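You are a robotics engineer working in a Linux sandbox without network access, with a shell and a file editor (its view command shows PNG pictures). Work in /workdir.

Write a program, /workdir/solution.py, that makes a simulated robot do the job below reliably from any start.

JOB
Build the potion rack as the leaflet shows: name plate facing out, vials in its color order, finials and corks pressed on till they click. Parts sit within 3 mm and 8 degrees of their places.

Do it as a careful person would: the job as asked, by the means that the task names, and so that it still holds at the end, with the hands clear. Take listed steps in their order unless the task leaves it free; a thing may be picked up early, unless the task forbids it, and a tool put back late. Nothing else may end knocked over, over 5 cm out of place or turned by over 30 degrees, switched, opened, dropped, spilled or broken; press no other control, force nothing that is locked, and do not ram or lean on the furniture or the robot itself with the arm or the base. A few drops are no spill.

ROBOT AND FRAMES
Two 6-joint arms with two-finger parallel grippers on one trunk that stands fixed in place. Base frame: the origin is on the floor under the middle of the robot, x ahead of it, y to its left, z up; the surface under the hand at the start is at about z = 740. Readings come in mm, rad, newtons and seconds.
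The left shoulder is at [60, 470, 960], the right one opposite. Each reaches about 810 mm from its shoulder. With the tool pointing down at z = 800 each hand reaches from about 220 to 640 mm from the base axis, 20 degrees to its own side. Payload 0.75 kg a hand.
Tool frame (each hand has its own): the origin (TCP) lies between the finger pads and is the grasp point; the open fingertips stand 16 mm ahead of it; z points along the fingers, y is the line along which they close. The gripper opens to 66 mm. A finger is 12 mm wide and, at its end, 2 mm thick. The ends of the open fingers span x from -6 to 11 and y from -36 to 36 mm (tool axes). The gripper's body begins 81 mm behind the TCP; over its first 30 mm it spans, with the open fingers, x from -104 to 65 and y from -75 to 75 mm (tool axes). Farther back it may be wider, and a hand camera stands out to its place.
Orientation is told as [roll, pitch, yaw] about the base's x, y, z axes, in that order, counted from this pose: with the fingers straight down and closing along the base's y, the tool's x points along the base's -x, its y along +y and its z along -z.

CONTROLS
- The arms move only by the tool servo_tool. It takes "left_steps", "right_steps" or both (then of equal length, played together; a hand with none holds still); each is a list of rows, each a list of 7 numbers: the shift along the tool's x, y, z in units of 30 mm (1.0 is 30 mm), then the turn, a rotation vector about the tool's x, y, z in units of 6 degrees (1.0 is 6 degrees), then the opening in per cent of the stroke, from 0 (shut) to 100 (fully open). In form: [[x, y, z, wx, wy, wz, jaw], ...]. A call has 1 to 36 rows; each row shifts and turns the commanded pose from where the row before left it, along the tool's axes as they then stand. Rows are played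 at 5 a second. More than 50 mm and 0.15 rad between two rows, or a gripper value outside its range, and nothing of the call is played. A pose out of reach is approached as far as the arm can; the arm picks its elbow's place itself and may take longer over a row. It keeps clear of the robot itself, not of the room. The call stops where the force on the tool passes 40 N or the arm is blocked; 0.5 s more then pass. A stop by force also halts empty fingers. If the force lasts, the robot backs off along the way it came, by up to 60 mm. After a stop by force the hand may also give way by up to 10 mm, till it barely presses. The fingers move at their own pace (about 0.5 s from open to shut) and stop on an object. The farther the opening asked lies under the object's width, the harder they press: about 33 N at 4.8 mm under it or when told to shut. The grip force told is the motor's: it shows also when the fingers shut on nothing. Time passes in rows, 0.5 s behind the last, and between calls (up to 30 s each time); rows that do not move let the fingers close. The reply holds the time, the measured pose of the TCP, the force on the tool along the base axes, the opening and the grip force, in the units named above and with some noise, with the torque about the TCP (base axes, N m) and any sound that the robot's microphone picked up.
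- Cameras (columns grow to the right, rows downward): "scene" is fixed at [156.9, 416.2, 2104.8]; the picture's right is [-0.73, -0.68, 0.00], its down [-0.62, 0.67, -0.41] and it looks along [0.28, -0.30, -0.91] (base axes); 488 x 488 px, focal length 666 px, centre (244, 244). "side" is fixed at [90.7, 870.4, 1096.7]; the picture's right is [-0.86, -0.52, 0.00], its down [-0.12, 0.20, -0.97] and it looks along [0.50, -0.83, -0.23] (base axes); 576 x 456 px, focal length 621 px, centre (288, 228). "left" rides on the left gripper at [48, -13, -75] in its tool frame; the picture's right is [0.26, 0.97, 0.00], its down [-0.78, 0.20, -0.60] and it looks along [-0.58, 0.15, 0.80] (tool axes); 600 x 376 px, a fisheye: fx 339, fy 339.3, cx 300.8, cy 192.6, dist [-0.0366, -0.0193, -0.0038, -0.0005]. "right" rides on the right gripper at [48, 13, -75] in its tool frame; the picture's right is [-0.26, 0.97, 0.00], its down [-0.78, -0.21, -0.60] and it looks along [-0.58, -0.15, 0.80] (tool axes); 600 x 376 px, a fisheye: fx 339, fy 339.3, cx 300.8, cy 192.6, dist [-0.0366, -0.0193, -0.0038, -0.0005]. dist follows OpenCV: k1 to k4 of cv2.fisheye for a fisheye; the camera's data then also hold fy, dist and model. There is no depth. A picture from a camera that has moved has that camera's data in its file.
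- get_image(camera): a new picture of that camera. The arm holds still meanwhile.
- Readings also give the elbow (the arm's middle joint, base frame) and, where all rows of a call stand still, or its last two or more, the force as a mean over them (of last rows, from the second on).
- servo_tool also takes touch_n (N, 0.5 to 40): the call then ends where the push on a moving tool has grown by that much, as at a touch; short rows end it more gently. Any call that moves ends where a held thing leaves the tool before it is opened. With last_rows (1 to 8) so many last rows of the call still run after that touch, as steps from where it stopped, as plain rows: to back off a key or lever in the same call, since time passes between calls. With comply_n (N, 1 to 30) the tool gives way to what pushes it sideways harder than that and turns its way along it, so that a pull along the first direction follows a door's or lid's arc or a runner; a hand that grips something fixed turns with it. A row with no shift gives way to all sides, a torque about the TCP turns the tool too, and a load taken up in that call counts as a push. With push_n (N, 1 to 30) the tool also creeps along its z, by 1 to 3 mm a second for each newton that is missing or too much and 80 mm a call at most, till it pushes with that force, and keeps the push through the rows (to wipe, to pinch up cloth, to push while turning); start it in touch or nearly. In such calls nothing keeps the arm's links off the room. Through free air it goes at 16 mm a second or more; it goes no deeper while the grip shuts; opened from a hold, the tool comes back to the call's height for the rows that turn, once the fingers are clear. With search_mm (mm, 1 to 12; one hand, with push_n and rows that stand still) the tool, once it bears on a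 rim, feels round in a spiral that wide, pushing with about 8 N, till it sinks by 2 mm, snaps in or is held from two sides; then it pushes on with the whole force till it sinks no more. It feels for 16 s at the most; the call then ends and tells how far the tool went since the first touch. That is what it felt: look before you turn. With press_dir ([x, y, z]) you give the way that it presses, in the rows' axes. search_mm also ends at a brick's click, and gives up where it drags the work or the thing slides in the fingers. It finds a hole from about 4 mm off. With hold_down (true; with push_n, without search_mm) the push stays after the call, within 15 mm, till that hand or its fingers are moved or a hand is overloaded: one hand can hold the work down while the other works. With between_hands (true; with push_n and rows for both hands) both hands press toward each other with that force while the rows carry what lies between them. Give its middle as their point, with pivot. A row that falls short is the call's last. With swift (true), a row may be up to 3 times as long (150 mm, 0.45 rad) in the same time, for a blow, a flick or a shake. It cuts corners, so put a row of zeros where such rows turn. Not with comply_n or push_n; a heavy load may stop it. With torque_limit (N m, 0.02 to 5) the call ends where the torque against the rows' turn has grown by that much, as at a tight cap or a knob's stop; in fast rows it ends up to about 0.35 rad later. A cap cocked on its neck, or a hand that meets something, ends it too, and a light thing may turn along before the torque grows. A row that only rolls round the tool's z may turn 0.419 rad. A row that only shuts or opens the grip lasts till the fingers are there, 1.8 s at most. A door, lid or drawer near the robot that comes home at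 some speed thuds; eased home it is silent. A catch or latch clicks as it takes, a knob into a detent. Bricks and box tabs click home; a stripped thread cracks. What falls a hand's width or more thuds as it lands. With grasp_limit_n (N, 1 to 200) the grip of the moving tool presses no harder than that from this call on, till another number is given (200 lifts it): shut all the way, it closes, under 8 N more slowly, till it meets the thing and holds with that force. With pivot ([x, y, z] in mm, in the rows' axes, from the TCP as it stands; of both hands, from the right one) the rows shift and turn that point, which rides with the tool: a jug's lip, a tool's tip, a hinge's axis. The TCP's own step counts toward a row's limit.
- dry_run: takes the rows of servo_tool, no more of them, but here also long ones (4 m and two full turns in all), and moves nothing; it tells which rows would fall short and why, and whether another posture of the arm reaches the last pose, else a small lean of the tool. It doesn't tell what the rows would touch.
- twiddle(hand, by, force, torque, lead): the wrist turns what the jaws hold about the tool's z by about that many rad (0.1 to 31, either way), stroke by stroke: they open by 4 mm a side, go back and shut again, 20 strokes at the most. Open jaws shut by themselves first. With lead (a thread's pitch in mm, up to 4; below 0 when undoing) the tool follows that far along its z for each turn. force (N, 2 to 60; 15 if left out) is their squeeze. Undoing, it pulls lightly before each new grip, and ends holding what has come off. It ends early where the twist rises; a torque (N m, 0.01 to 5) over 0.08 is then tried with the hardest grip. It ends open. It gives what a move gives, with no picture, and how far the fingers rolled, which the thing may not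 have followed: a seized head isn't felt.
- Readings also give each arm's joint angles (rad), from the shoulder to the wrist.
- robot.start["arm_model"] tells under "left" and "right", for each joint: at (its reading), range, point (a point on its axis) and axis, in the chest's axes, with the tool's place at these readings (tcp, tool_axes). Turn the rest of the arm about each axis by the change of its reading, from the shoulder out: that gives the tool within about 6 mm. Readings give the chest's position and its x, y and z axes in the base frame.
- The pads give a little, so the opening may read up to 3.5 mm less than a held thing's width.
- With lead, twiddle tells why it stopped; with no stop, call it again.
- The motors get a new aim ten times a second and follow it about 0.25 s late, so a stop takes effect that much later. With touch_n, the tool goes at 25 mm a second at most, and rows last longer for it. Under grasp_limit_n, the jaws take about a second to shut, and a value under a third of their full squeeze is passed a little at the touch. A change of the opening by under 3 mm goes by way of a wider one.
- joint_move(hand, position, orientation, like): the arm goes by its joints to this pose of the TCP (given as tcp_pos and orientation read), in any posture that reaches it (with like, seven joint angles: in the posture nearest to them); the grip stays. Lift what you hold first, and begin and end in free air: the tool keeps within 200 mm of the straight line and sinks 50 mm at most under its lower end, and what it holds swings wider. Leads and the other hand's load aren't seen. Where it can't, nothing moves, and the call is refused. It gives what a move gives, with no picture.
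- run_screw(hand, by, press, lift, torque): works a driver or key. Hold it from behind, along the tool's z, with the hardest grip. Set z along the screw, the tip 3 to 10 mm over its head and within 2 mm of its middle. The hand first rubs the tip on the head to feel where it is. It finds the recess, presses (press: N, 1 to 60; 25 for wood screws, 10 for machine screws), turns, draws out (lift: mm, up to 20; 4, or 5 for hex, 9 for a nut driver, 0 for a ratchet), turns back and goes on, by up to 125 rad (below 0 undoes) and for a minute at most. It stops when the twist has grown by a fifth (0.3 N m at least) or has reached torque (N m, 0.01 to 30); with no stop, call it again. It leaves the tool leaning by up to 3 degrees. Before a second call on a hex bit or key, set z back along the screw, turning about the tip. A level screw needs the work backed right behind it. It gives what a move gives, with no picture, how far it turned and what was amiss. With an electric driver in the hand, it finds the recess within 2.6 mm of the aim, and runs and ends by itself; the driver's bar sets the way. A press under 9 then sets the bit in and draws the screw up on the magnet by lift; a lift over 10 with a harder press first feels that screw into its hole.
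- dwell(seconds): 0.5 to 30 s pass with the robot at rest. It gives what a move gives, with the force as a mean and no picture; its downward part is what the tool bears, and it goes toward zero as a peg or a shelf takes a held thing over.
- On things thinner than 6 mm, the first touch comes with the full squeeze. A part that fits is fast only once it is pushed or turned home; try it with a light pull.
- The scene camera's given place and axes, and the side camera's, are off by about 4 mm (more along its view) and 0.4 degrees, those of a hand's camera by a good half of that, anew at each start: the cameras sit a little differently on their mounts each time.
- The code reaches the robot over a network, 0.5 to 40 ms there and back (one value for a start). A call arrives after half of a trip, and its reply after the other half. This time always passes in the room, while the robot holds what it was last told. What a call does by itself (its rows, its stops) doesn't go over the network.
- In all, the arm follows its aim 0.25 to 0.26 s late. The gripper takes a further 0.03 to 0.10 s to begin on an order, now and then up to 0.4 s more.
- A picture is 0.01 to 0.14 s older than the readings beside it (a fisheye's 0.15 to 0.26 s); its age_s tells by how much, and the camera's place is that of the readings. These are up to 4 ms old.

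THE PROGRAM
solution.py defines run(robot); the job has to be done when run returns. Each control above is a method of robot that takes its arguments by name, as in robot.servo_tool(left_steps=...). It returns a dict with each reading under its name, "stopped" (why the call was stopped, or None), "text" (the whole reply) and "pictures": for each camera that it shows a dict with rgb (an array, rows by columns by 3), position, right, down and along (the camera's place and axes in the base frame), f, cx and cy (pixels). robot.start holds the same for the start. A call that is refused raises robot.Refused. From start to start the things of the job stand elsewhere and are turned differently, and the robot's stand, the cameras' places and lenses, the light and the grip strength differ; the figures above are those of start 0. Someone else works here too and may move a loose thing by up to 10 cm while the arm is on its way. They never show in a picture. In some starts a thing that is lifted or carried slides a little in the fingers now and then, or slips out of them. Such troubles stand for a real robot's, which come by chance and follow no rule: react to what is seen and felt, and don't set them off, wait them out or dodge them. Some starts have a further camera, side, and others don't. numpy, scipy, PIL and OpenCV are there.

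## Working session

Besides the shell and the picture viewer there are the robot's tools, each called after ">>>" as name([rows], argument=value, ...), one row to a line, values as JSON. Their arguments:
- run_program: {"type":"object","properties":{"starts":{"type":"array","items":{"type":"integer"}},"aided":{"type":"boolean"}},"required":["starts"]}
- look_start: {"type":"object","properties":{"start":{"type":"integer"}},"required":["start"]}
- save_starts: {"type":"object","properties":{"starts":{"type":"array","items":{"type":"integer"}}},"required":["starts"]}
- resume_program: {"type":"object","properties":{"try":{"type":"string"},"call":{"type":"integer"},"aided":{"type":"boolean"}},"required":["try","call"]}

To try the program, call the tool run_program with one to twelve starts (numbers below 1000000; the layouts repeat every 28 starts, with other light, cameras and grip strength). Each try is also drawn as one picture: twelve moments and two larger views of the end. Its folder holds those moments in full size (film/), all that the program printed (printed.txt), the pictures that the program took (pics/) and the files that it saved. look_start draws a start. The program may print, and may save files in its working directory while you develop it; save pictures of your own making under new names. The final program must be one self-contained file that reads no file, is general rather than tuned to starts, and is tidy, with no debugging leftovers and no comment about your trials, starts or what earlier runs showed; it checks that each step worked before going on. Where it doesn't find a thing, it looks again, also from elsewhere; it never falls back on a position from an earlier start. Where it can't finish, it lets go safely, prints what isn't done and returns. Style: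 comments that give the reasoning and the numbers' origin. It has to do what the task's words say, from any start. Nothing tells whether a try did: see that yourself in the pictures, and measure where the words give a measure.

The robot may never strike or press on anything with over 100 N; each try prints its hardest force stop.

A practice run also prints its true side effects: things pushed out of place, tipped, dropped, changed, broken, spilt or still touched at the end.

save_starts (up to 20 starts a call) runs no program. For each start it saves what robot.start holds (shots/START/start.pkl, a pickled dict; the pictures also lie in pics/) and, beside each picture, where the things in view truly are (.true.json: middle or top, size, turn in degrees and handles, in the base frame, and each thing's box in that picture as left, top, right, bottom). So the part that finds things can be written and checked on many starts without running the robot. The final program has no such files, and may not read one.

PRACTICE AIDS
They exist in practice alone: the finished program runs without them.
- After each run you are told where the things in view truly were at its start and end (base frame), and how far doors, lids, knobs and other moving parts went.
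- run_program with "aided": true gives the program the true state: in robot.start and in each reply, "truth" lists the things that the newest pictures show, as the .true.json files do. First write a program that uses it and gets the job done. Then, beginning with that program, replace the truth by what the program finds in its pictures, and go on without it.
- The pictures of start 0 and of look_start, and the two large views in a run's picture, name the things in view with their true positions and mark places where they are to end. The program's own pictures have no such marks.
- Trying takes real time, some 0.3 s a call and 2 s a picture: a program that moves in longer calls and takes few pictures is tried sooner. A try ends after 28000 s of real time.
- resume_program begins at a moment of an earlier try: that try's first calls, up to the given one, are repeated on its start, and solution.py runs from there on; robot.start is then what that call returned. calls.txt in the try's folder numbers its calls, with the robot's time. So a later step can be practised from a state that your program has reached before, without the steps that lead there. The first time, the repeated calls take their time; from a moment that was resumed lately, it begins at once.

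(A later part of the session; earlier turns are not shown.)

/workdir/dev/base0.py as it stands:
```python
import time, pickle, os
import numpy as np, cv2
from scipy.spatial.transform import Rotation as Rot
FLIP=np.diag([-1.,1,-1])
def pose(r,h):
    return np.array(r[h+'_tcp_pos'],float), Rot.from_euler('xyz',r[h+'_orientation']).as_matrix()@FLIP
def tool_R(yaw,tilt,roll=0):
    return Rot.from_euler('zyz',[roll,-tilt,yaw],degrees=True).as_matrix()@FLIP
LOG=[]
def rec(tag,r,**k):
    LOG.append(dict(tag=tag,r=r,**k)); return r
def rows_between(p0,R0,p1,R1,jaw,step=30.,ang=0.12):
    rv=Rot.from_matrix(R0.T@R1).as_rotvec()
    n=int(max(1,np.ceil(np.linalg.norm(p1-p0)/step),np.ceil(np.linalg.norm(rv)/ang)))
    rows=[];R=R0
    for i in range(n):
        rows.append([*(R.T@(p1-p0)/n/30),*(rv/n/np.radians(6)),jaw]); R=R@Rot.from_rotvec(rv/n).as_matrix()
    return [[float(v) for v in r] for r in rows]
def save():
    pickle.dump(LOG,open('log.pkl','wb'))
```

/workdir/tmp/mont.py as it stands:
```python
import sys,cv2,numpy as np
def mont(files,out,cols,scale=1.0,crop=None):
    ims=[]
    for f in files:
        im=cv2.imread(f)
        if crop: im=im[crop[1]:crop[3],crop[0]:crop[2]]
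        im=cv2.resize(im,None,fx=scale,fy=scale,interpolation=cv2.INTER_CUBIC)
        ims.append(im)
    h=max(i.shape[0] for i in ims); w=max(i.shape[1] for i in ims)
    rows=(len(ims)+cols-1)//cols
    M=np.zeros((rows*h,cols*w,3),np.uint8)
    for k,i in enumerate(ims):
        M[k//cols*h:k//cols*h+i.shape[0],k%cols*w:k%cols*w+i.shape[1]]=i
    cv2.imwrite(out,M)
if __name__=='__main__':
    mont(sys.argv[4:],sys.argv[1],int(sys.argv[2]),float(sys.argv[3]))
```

>>> run_program(starts=[0], aided=true)

```text
start 0: the program ran to its end; ended at 19 s after 29 calls; force stops 0; side effects: none; picture: runs/003_start0/film.png
truly, at the start (base frame, mm): name plate middle [620.0, -170.0, 771.0], turned -90.0 degrees; rack rail middle [650.0, 60.0, 765.0], turned -90.0 degrees; turned post middle [352.0, 252.0, 773.0], turned -112.0 degrees; turned post middle [357.0, 133.0, 773.0], turned -174.0 degrees; red vial middle [349.0, 191.0, 784.0], turned 125.0 degrees; yellow vial middle [519.0, 406.0, 784.0], turned 137.0 degrees; green vial middle [425.0, 255.0, 795.0], turned -118.0 degrees; blue vial middle [738.0, 368.0, 784.0], turned 3.0 degrees; purple vial middle [587.0, 270.0, 795.0], turned 144.0 degrees; acorn finial middle [663.0, -292.0, 766.0], turned -139.0 degrees; acorn finial middle [445.0, 20.0, 766.0], turned -132.0 degrees; cork stopper middle [336.0, -182.0, 752.0], turned 169.0 degrees; cork stopper middle [561.0, -294.0, 763.0], turned 18.0 degrees; cork stopper middle [419.0, -330.0, 752.0], turned -39.0 degrees; cork stopper middle [341.0, -47.0, 752.0], turned -42.0 degrees; cork stopper middle [562.0, -195.0, 763.0], turned -64.0 degrees
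truly, at the end (base frame, mm): name plate middle [620.0, -170.0, 771.0], turned -90.0 degrees; rack rail middle [650.0, 60.0, 765.0], turned -90.0 degrees; turned post middle [352.0, 252.0, 773.0], turned -112.0 degrees; turned post middle [357.0, 133.0, 773.0], turned -174.0 degrees; red vial middle [349.0, 191.0, 784.0], turned 125.0 degrees; yellow vial middle [519.0, 406.0, 784.0], turned 137.0 degrees; green vial middle [425.0, 255.0, 795.0], turned -118.0 degrees; blue vial middle [738.0, 368.0, 784.0], turned 3.0 degrees; purple vial middle [587.0, 270.0, 795.0], turned 144.0 degrees; acorn finial middle [663.0, -292.0, 766.0], turned -139.0 degrees; acorn finial middle [445.0, 20.0, 766.0], turned -132.0 degrees; cork stopper middle [336.0, -182.0, 752.0], turned 169.0 degrees; cork stopper middle [561.0, -294.0, 763.0], turned 18.0 degrees; cork stopper middle [419.0, -330.0, 752.0], turned -39.0 degrees; cork stopper middle [341.0, -47.0, 752.0], turned -42.0 degrees; cork stopper middle [562.0, -195.0, 763.0], turned -64.0 degrees
posture reaches the last pose from here)', 'left hand would fall short': 'row 1 (row 1: the arm is stretched; short by 179.0 mm and 0.0 rad; no clear posture reaches the last pose from here)', 'truth': [{'name': 'name plate', 'centre': [620.0, -170.0, 771.0], 'size': [80.0, 5.0, 34.0], 'yaw': -90.0, 'tilt': 0, 'foot_top_z': [754.0, 788.0]}, {'name': 'rack rail', 'centre': [650.0, 60.0, 765.0], 'size': [280.0, 44.0, 8.0], 'yaw': -90.0, 'tilt': 0, 'foot_top_z': [761.0, 769.0]}, {'name': 'turned post', 'centre': [352.0, 252.0, 773.0], 'size': [20.0, 20.0, 66.0], 'yaw': -112.0, 'tilt': 0, 'foot_top_z': [740.0, 806.0]}, {'name': 'turned post', 'centre': [357.0, 133.0, 773.0], 'size': [20.0, 20.0, 66.0], 'yaw': -174.0, 'tilt': 0, 'foot_top_z':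 [740.0, 806.0]}, {'name': 'red vial', 'centre': [349.0, 191.0, 784.0], 'size': [26.0, 26.0, 88.0], 'yaw': 125.0, 'tilt': 0, 'foot_top_z': [740.0, 828.0]}, {'name': 'yellow vial', 'centre': [519.0, 406.0, 784.0], 'size': [26.0, 26.0, 88.0], 'yaw': 137.0, 'tilt': 0, 'foot_top_z': [740.0, 828.0]}, {'name': 'green vial', 'centre': [425.0, 255.0, 795.0], 'size': [26.0, 26.0, 88.0], 'yaw': -118.0, 'tilt': 0, 'foot_top_z': [751.0, 839.0]}, {'name': 'blue vial', 'centre': [738.0, 368.0, 784.0], 'size': [26.0, 26.0, 88.0], 'yaw': 3.0, 'tilt': 0, 'foot_top_z': [740.0, 828.0]}, {'name': 'purple vial', 'centre': [587.0, 270.0, 795.0], 'size': [26.0, 26.0, 88.0], 'yaw': 144.0, 'tilt': 0, 'foot_top_z': [751.0, 839.0]}, {'name': 'acorn finial', 'centre': [663.0, -292.0, 766.0], 'size': [24.0, 24.0, 31.0], 'yaw': -139.0, 'tilt': 0, 'foot_top_z': [751.0, 782.0]}, {'name': 'acorn finial', 'centre': [445.0, 20.0, 766.0], 'size': [24.0, 24.0, 31.0], 'yaw': -132.0, 'tilt': 0, 'foot_top_z': [751.0, 782.0]}, {'name': 'cork stopper', 'centre': [336.0, -182.0, 752.0], 'size': [21.0, 21.0, 24.0], 'yaw': 169.0, 'tilt': 180, 'foot_top_z': [740.0, 764.0]}, {'name': 'cork stopper', 'centre': [561.0, -294.0, 763.0], 'size': [21.0, 21.0, 24.0], 'yaw': 18.0, 'tilt': 0, 'foot_top_z': [751.0, 775.0]}, {'name': 'cork stopper', 'centre': [419.0, -330.0, 752.0], 'size': [21.0, 21.0, 24.0], 'yaw': -39.0, 'tilt': 0, 'foot_top_z': [740.0, 764.0]}, {'name': 'cork stopper', 'centre': [341.0, -47.0, 752.0], 'size': [21.0, 21.0, 24.0], 'yaw': -42.0, 'tilt': 0, 'foot_top_z': [740.0, 764.0]}, {'name': 'cork stopper', 'centre': [562.0, -195.0, 763.0], 'size': [21.0, 21.0, 24.0], 'yaw': -64.0, 'tilt': 0, 'foot_top_z': [751.0, 775.0]}], 'pictures': {}} 15.786827802658081
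```

```bash
cd /workdir; ls runs/003_start0 runs/003_start0/pics | head -30; cut -c1-420 runs/003_start0/printed.txt
```

```text
runs/003_start0:
calls.txt
film
film.png
log.pkl
pics
printed.txt
solution.py

runs/003_start0/pics:
000_left.json
000_left.png
000_right.json
000_right.png
000_scene.json
000_scene.png
000_side.json
000_side.png
030_left.json
030_left.png
031_scene.json
031_scene.png
/workdir/runs/003_start0 ['Refused', 'start']
start 0.0 [344.3, 73.3, 963.5] [0.014, 0.01, -0.004] [-0.7, -0.3, -0.5] 66.0 None ['scene', 'right', 'left', 'side'] 0.0
zero 0.8 [344.4, 73.4, 963.5] [0.014, 0.009, -0.004] [0.9, -1.7, 1.3] 66.0 None [] 0.87
zero 1.5 [344.4, 73.4, 963.5] [0.014, 0.009, -0.004] [0.5, -1.0, 1.8] 66.0 None [] 1.51
zero 2.2 [344.4, 73.4, 963.5] [0.014, 0.009, -0.004] [1.3, -1.3, 0.7] 66.0 None [] 2.08
t: 2.2
left_tcp_pos: [344.4, 73.4, 963.5]
left_orientation: [0.014, 0.009, -0.004]
left_ft_force: [1.3, -1.3, 0.7]
left_mean force: [1.23, -1.7, 0.36]
left_moment: [0.07, 0.1, 0.02]
left_width: 66.0
left_finger_force: 0.2
left_joint angles: [0.949, 0.489, 0.0, 1.194, 0.0, 1.477, 0.944]
left_elbow: [172.9, 313.9, 1193.5]
right_tcp_pos: [368.0, -196.1, 1026.5]
right_orientation: [-0.011, 0.01, 0.004]
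right_ft_force: [-0.8, -0.3, -0.7]
right_mean force: [-0.62, -0.57, -0.66]
right_moment: [0.02, -0.03, 0.02]
right_width: 66.2
right_finger_force: 0.1
right_joint angles: [0.726, 0.192, 0.0, 1.435, 0.0, 1.529, 0.723]
right_elbow: [146.0, -393.2, 1247.0]
left joints allow a turn about the tool's z of: [4.014, -2.094]
chest position: [-0.0, -0.1, 960.1]
chest axes: [[1.0, 0.0, 0.0], [0.0, 1.0, 0.0], [0.0, 0.0, 1.0]]
x+1 2.9 [344.4, 73.4, 963.5] [0.014, 0.009, -0.004] [-1.4, 1.6, 0.4] 66.0 None [] 2.52
x+1 3.6 [344.5, 73.3, 963.5] [0.014, 0.009, -0.004] [-1.2, 1.6, -0.5] 66.0 None [] 3.13
x+1 4.3 [344.6, 73.2, 963.7] [0.014, 0.009, -0.004] [-3.1, 5.5, -1.7] 66.0 None [] 3.63
x+1 5.0 [345.1, 73.4, 963.9] [0.014, 0.009, -0.004] [-2.5, 3.7, -0.9] 66.0 None [] 4.04
x+1 5.8 [347.2, 73.2, 965.6] [0.011, 0.006, -0.004] [-4.2, 5.7, -1.5] 66.0 None [] 4.79
x+1 6.5 [347.9, 73.0, 966.3] [0.009, 0.006, -0.004] [-3.8, 7.3, -1.6] 66.0 None [] 5.14
x+1 7.2 [348.2, 73.0, 965.9] [0.009, 0.006, -0.004] [-4.7, 5.4, -1.0] 66.0 None [] 5.63
x+1 7.9 [350.3, 72.8, 965.4] [0.009, 0.006, -0.004] [-4.5, 6.0, -1.0] 66.0 None [] 5.98
x-1 8.6 [350.4, 72.8, 965.4] [0.009, 0.006, -0.004] [-4.2, 4.6, -1.0] 66.0 None [] 6.43
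x-1 9.3 [350.4, 72.8, 965.4] [0.009, 0.006, -0.004] [-0.8, 1.1, -0.1] 66.0 None [] 7.02
x-1 10.0 [350.4, 72.9, 965.4] [0.009, 0.006, -0.004] [1.7, -0.7, -0.1] 66.0 None [] 7.48
x-1 10.7 [350.4, 72.9, 965.3] [0.009, 0.006, -0.004] [0.1, -1.6, 1.5] 66.0 None [] 7.91
x-1 11.4 [348.9, 72.6, 964.4] [0.011, 0.007, -0.003] [1.8, -2.5, 2.3] 66.0 None [] 8.53
x-1 12.2 [348.7, 73.3, 963.4] [0.014, 0.007, -0.003] [3.4, -4.5, 2.2] 66.0 None [] 9.08
x-1 12.9 [347.5, 73.2, 962.4] [0.016, 0.009, -0.003] [4.7, -4.7, 1.5] 66.0 None [] 9.62
x-1 13.6 [346.6, 73.4, 961.4] [0.017, 0.01, -0.004] [4.1, -5.6, 0.6] 66.0 None [] 10.01
dwell 15.1 [346.5, 73.5, 961.3] [0.017, 0.01, -0.004] [3.6, -4.9, 1.6] 66.0 None [] 10.8
z-10 15.8 [346.2, 73.6, 954.1] [0.012, 0.007, -0.004] [2.7, -4.1, 2.1] 66.0 None [] 11.48
z-10 16.5 [345.6, 74.4, 945.3] [0.011, 0.005, -0.003] [2.8, -3.5, 1.7] 66.0 None [] 12.33
z-10 17.2 [346.2, 73.4, 940.5] [0.002, 0.0, -0.003] [0.6, -1.7, 2.8] 66.0 None [] 12.74
z+10 17.9 [344.5, 76.0, 941.5] [0.016, 0.009, -0.004] [-2.3, 4.3, -1.8] 66.0 None [] 13.2
z+10 18.6 [344.6, 75.4, 948.2] [0.021, 0.013, -0.004] [-2.0, 4.2, -1.9] 66.0 None [] 13.66
z+10 19.4 [344.2, 75.3, 955.4] [0.025, 0.016, -0.004] [-1.2, 1.5, -3.2] 66.0 None [] 14.08
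dict_keys(['stopped', 'text', 'taken', 'truth', 'pictures']) taken 15.16804027557373
15.666402101516724
{'stopped': None, 'text': 'left hand would fall short: row 1 (row 1: the arm is stretched; short by 179.0 mm and 0.0 rad; no clear posture reaches the last pose from here)', 'left hand would fall short': 'row 1 (row 1: the arm is stretched; short by 179.0 mm and 0.0 rad; no clear posture reaches the last pose from here)', 'truth': [{'name': 'name plate', 'centre': [620.0, -170.0, 771.0], 'size': [80.0, 5.0, 34.0], 'y
```

```bash
cd /workdir; cat >> dev/base0.py <<'E'
SH={'left':np.array([60,470,960.]),'right':np.array([60,-470,960.])}
class Arm:
    def __init__(s,robot,h):
        s.robot=robot;s.h=h;s.r=robot.start;s.p,s.R=pose(s.r,h);s.jaw=100
    def go(s,p,R,jaw=None,hold=0,**k):
        if jaw is not None: s.jaw=jaw
        p=np.array(p,float)
        rows=rows_between(s.p,s.R,p,R,s.jaw)+[[0,0,0,0,0,0,s.jaw]]*hold
        while rows:
            s.r=s.robot.servo_tool(**{s.h+'_steps':rows[:36]},**k); rows=rows[36:]
            if s.r['stopped']: print('STOP',s.r['stopped'])
        s.p,s.R=p,R
        rec('go',s.r,h=s.h,p=p,R=R)
        return s.r
    def aim(s,p,tilt,dyaw=0,roll=0,**k):
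        d=np.array(p)-SH[s.h]
        return s.go(p,tool_R(np.degrees(np.arctan2(d[1],d[0]))+dyaw,tilt,roll),**k)
    def pic(s,cam=None):
        r=s.robot.get_image(camera=cam or s.h); rec('pic',r,h=s.h,cam=cam or s.h,read=s.r,p=s.p,R=s.R); return r
E
cat dev/base0.py > solution.py; cat >> solution.py <<'E'
def run(robot):
    L=Arm(robot,'left');R=Arm(robot,'right')
    R.aim([300,-420,1000],0)
    for p,t,dy in [([400,200,1000],0,0),([400,200,1000],0,40),([400,60,960],0,50),([430,60,900],0,50),([480,100,900],10,0),([530,60,880],25,0),([530,60,840],25,0),([530,0,820],35,0),([530,130,820],20,0),([540,185,820],15,0),([540,185,820],15,30),([540,185,870],15,0),([630,150,870],35,0),([640,100,830],40,10),([600,170,900],25,20),([540,330,930],0,0),([420,330,930],0,0),([330,330,930],0,0),([330,200,920],0,0)]:
        L.aim(p,t,dy,hold=2); L.pic()
    L.aim([330,300,1000],0)
    for j in (0,30,100):
        L.go([350,450,1000],tool_R(-31,0,0),jaw=j,hold=4); L.pic(); L.pic('side')
    L.go([350,450,1000],tool_R(-121,0,0),hold=2); L.pic('side')
    L.go([350,450,1000],tool_R(-121,0,0),jaw=0,hold=4); L.pic('side')
    L.go([300,450,1000],tool_R(0,0,0),jaw=100,hold=2)
    L.pic('scene');L.pic('side')
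    for p,t,dy in [([400,-200,1000],0,0),([400,-200,1000],0,-40),([400,-60,960],0,-40),([430,-100,900],0,-40),([480,-100,900],10,0),([530,0,880],25,0),([530,60,840],40,0),([530,-20,820],35,0),([540,-65,820],20,0),([540,-65,820],25,-20),([600,-170,840],15,0),([600,-170,840],20,40),([640,-60,840],35,0),([560,-195,810],10,0),([560,-290,810],10,0),([650,-290,820],20,0),([420,-330,800],10,0),([420,-330,800],30,0),([336,-182,860],0,0),([336,-182,800],0,0),([336,-182,800],30,0),([341,-47,800],20,0),([445,20,820],20,0)]:
        R.aim(p,t,dy,hold=2); R.pic()
    R.aim([400,-200,1000],0)
    for d in range(0,200,10):
        rows=rows_between(R.p,R.R,np.array([560.+d,-470,760]),tool_R(0,0,0),100,step=100,ang=0.5)
        print(500+d,robot.dry_run(right_steps=rows)['text'])
        if d>130: break
    print(R.r['text'])
    save()
E
```

```text
(no output)
```

>>> run_program(starts=[0])

```text
start 0: the program ran to its end; ended at 100 s after 118 calls; force stops 0; side effects: tee basket1 was pushed out of place; picture: runs/004_start0/film.png
truly, at the start (base frame, mm): name plate middle [620.0, -170.0, 771.0], turned -90.0 degrees; rack rail middle [650.0, 60.0, 765.0], turned -90.0 degrees; turned post middle [352.0, 252.0, 773.0], turned -112.0 degrees; turned post middle [357.0, 133.0, 773.0], turned -174.0 degrees; red vial middle [349.0, 191.0, 784.0], turned 125.0 degrees; yellow vial middle [519.0, 406.0, 784.0], turned 137.0 degrees; green vial middle [425.0, 255.0, 795.0], turned -118.0 degrees; blue vial middle [738.0, 368.0, 784.0], turned 3.0 degrees; purple vial middle [587.0, 270.0, 795.0], turned 144.0 degrees; acorn finial middle [663.0, -292.0, 766.0], turned -139.0 degrees; acorn finial middle [445.0, 20.0, 766.0], turned -132.0 degrees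; cork stopper middle [336.0, -182.0, 752.0], turned 169.0 degrees; cork stopper middle [561.0, -294.0, 763.0], turned 18.0 degrees; cork stopper middle [419.0, -330.0, 752.0], turned -39.0 degrees; cork stopper middle [341.0, -47.0, 752.0], turned -42.0 degrees; cork stopper middle [562.0, -195.0, 763.0], turned -64.0 degrees
truly, at the end (base frame, mm): name plate middle [620.0, -170.0, 771.0], turned -90.0 degrees; rack rail middle [650.0, 60.0, 765.0], turned -90.0 degrees; turned post middle [352.0, 252.0, 773.0], turned -112.0 degrees; turned post middle [357.0, 133.0, 773.0], turned -174.0 degrees; red vial middle [349.0, 191.0, 784.0], turned 125.0 degrees; yellow vial middle [519.0, 406.0, 784.0], turned 137.0 degrees; green vial middle [425.0, 255.0, 795.0], turned -118.0 degrees; blue vial middle [738.0, 368.0, 784.0], turned 3.0 degrees; purple vial middle [587.0, 270.0, 795.0], turned 144.0 degrees; acorn finial middle [663.0, -292.0, 766.0], turned -139.0 degrees; acorn finial middle [445.0, 20.0, 766.0], turned -132.0 degrees; cork stopper middle [336.0, -182.0, 752.0], turned 169.0 degrees; cork stopper middle [561.0, -294.0, 763.0], turned 18.0 degrees; cork stopper middle [419.0, -330.0, 752.0], turned -39.0 degrees; cork stopper middle [341.0, -47.0, 752.0], turned -42.0 degrees; cork stopper middle [562.0, -195.0, 763.0], turned -65.0 degrees
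500 every row is in reach
510 every row is in reach
520 every row is in reach
530 every row is in reach
540 every row is in reach
550 every row is in reach
560 every row is in reach
570 every row is in reach
580 every row is in reach
590 every row is in reach
600 every row is in reach
610 right hand would fall short: row 5 (row 5: joint 2 at its end (1 is at the shoulder); short by 17.0 mm and 0.017 rad; no clear posture reaches the last pose from here; it does with the tool turned by [0.0, -0.262, 0.0] rad about the base axes)
620 right hand would fall short: row 5 (row 5: joint 2 at its end (1 is at the shoulder); short by 33.0 mm and 0.052 rad; no clear posture reaches the last pose from here; it does with the tool turned by [0.367, -0.367, 0.0] rad about the base axes)
630 right hand would fall short: row 5 (row 5: joint 2 at its end (1 is at the shoulder); short by 47.0 mm and 0.07 rad; no clear posture reaches the last pose from here; it does with the tool turned by [0.0, -0.524, 0.0] rad about the base axes)
640 right hand would fall short: row 5 (row 5: joint 2 at its end (1 is at the shoulder); short by 60.0 mm and 0.087 rad; no clear posture reaches the last pose from here; it does with the tool turned by [0.0, -0.524, 0.0] rad about the base axes)
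t: 99.8
left_tcp_pos: [298.6, 449.9, 999.1]
left_orientation: [-0.017, 0.0, 0.002]
left_ft_force: [0.6, 0.4, 0.0]
left_moment: [0.0, -0.04, -0.01]
left_width: 66.1
left_finger_force: 0.1
left_joint angles: [0.07, -0.375, 0.0, 2.154, 0.017, 1.361, 0.068]
left_elbow: [7.4, 472.1, 1257.2]
right_tcp_pos: [401.1, -197.2, 994.5]
right_orientation: [0.009, 0.003, 0.669]
right_ft_force: [4.9, 4.4, 0.3]
right_moment: [0.1, -0.05, 0.01]
right_width: 66.2
right_finger_force: 0.0
right_joint angles: [0.67, 0.278, 0.0, 1.419, 0.009, 1.449, 0.0]
right_elbow: [169.0, -384.8, 1231.0]
right joints allow a turn about the tool's z of: [2.967, -2.967]
chest position: [-0.0, -0.1, 960.1]
chest axes: [[1.0, 0.0, 0.0], [0.0, 1.0, 0.0], [0.0, 0.0, 1.0]]
```

```bash
cd /workdir; ls runs/004_start0/pics/*.png | wc -l; python3 tmp/mont.py tmp/a.png 3 1 $(ls runs/004_start0/pics/*left.png | sed -n '2,16p');  python3 tmp/mont.py tmp/b.png 3 1 $(ls runs/004_start0/pics/*right.png | sed -n '7,24p')
```

```text
56
```

View /workdir/tmp/a.png

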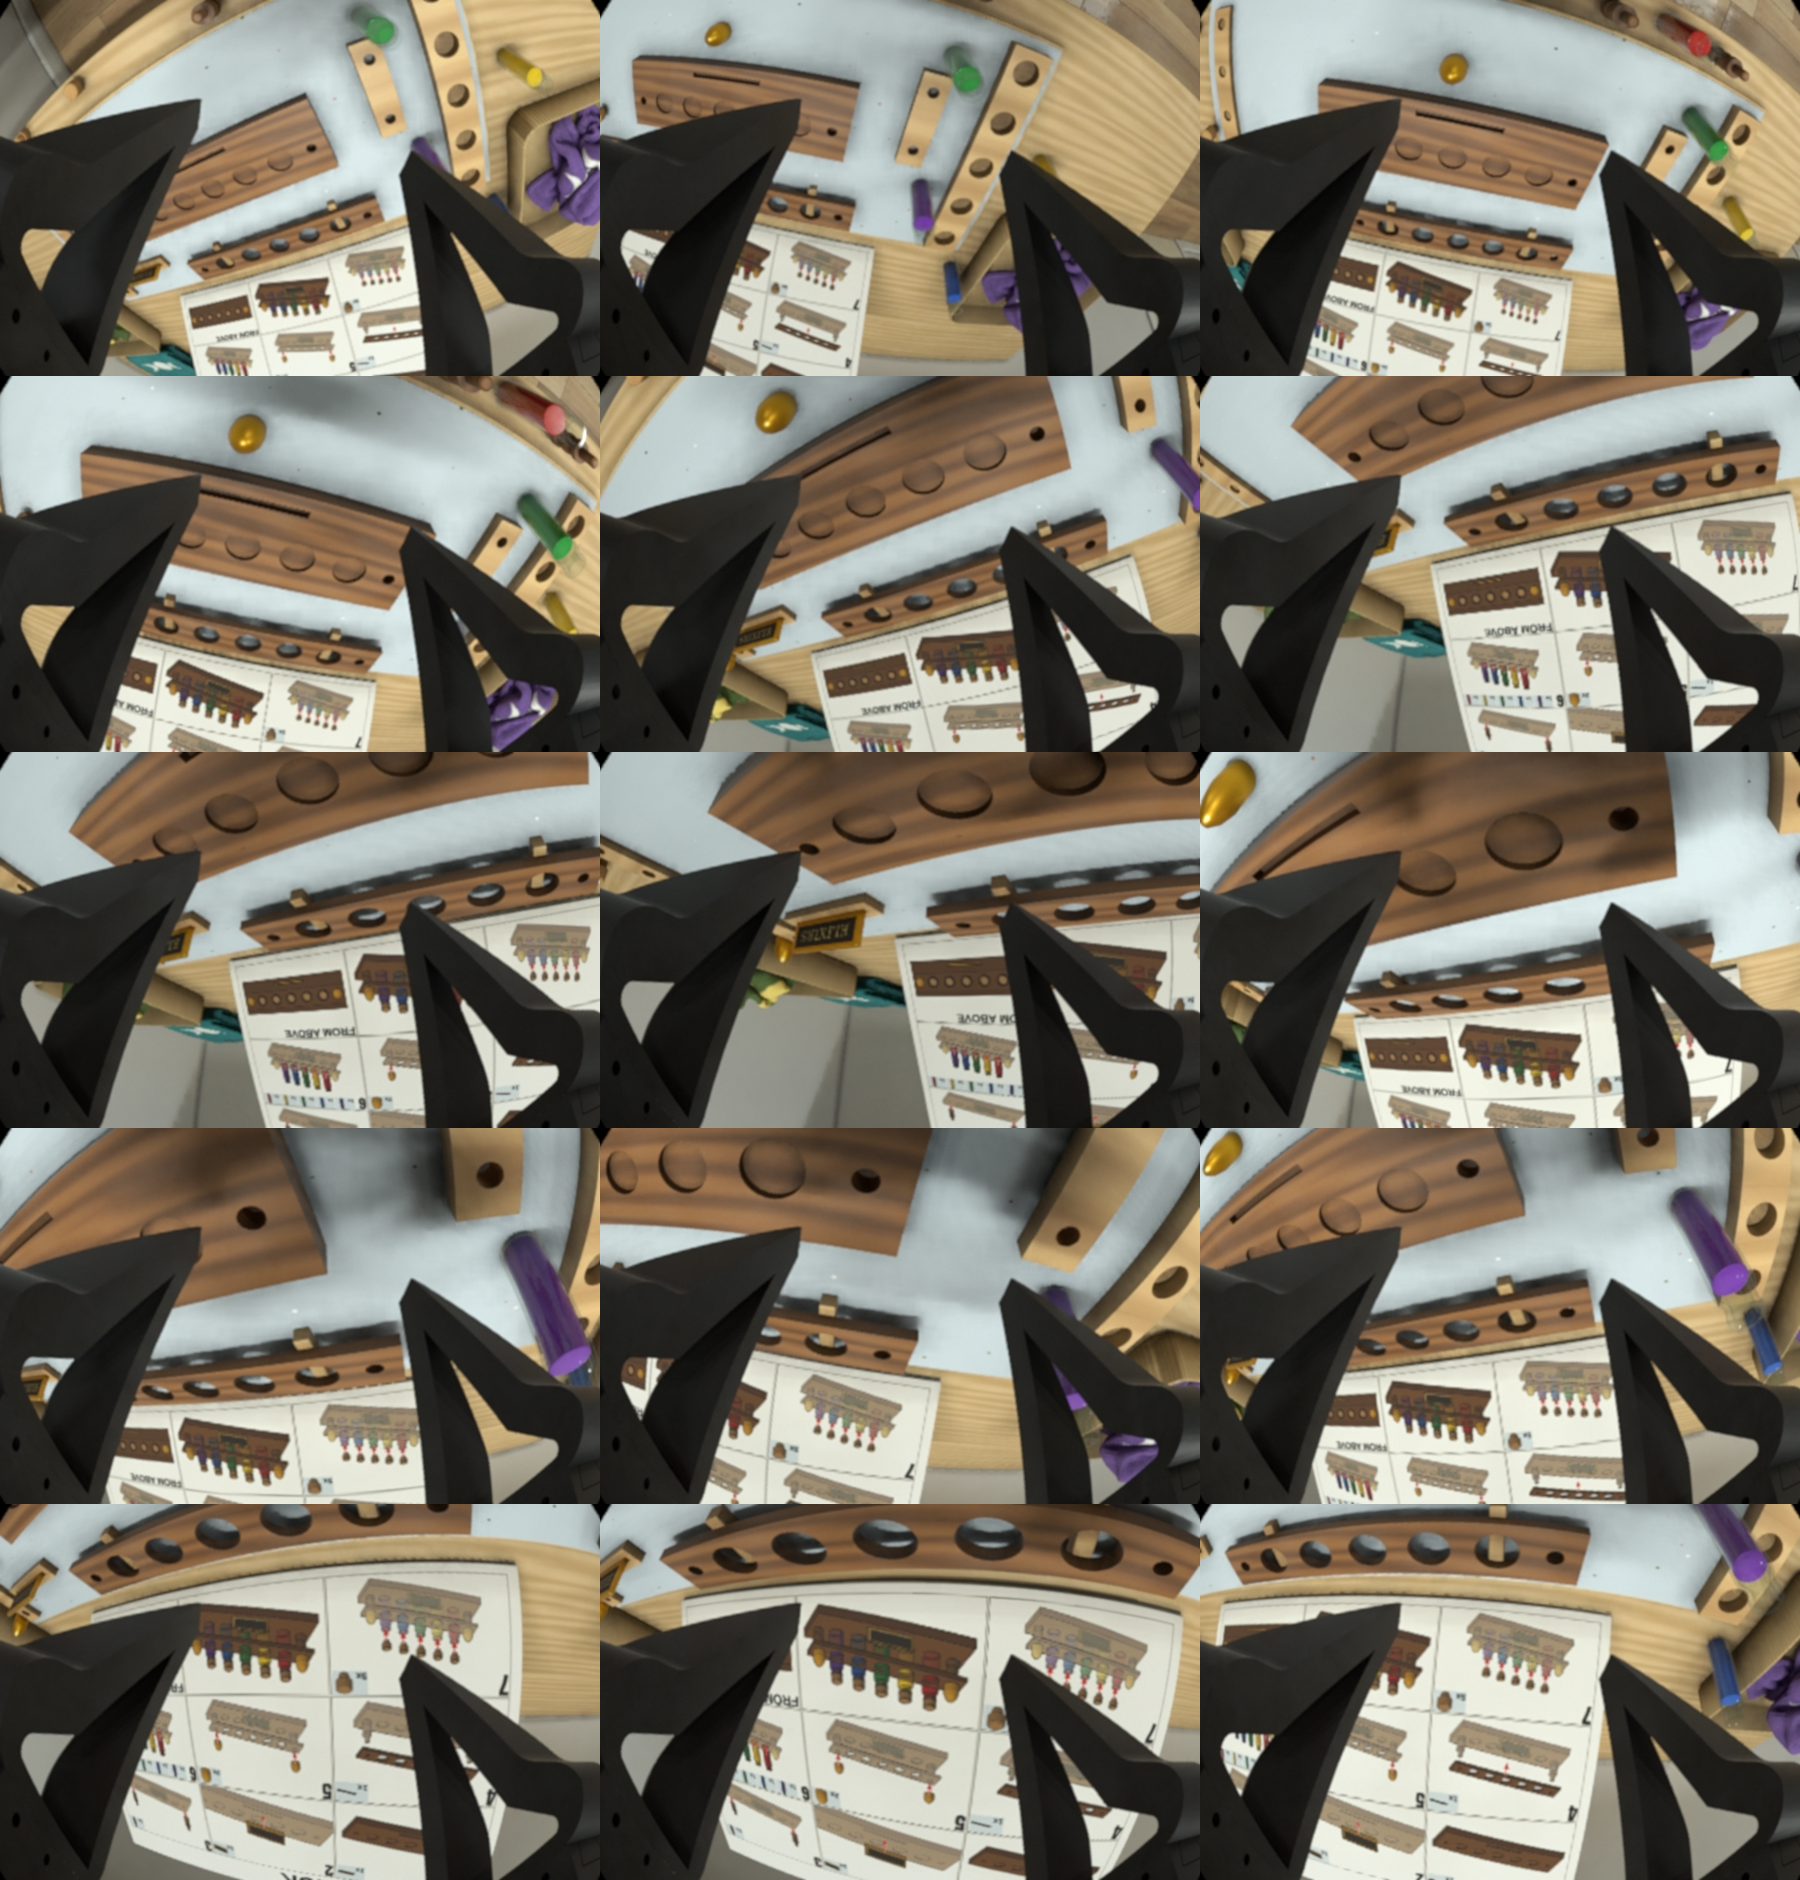

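View /workdir/tmp/b.png

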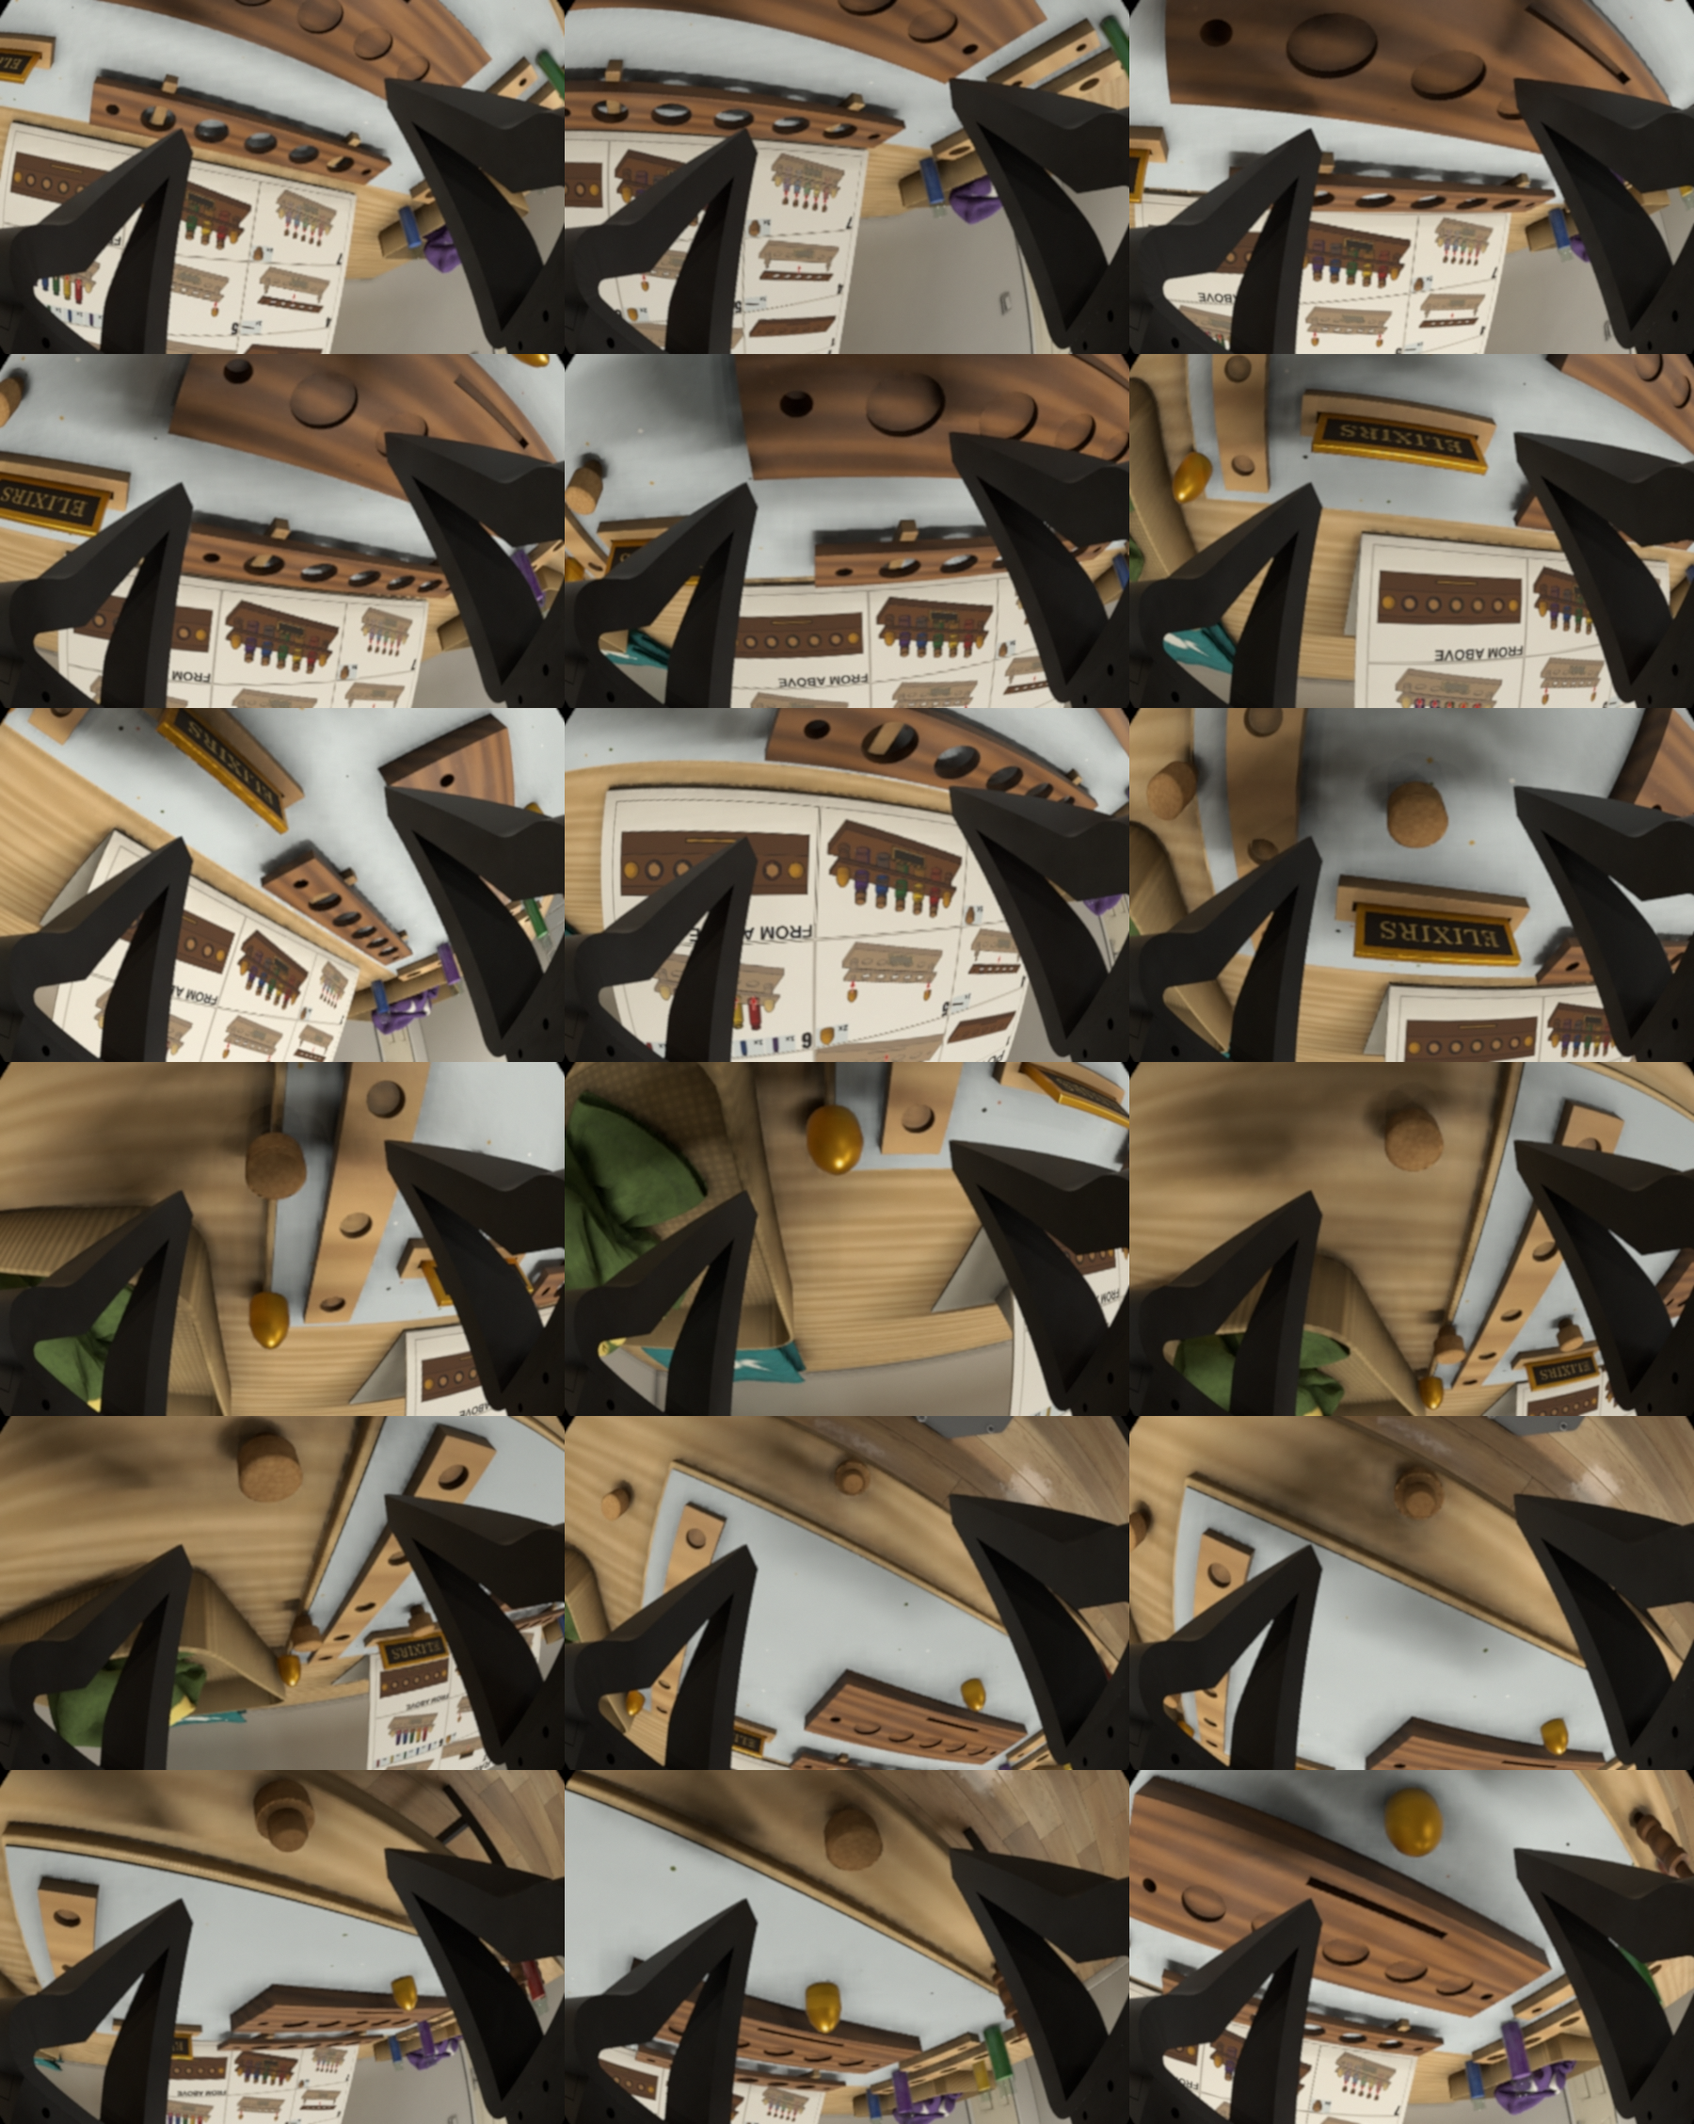

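```bash
cd /workdir; ls runs/004_start0/pics/*side.png runs/004_start0/pics/*scene.png; ls runs/004_start0/film; python3 tmp/mont.py tmp/a.png 3 1.1 $(ls runs/004_start0/pics/*side.png | sed -n '2,7p')
```

```text
runs/004_start0/pics/000_scene.png
runs/004_start0/pics/000_side.png
runs/004_start0/pics/049_side.png
runs/004_start0/pics/053_side.png
runs/004_start0/pics/056_side.png
runs/004_start0/pics/059_side.png
runs/004_start0/pics/061_side.png
runs/004_start0/pics/064_scene.png
runs/004_start0/pics/065_side.png
00_0s.png
01_12s.png
02_18s.png
03_31s.png
04_42s.png
05_47s.png
06_54s.png
07_60s.png
08_72s.png
09_84s.png
10_90s.png
11_100s.png
```

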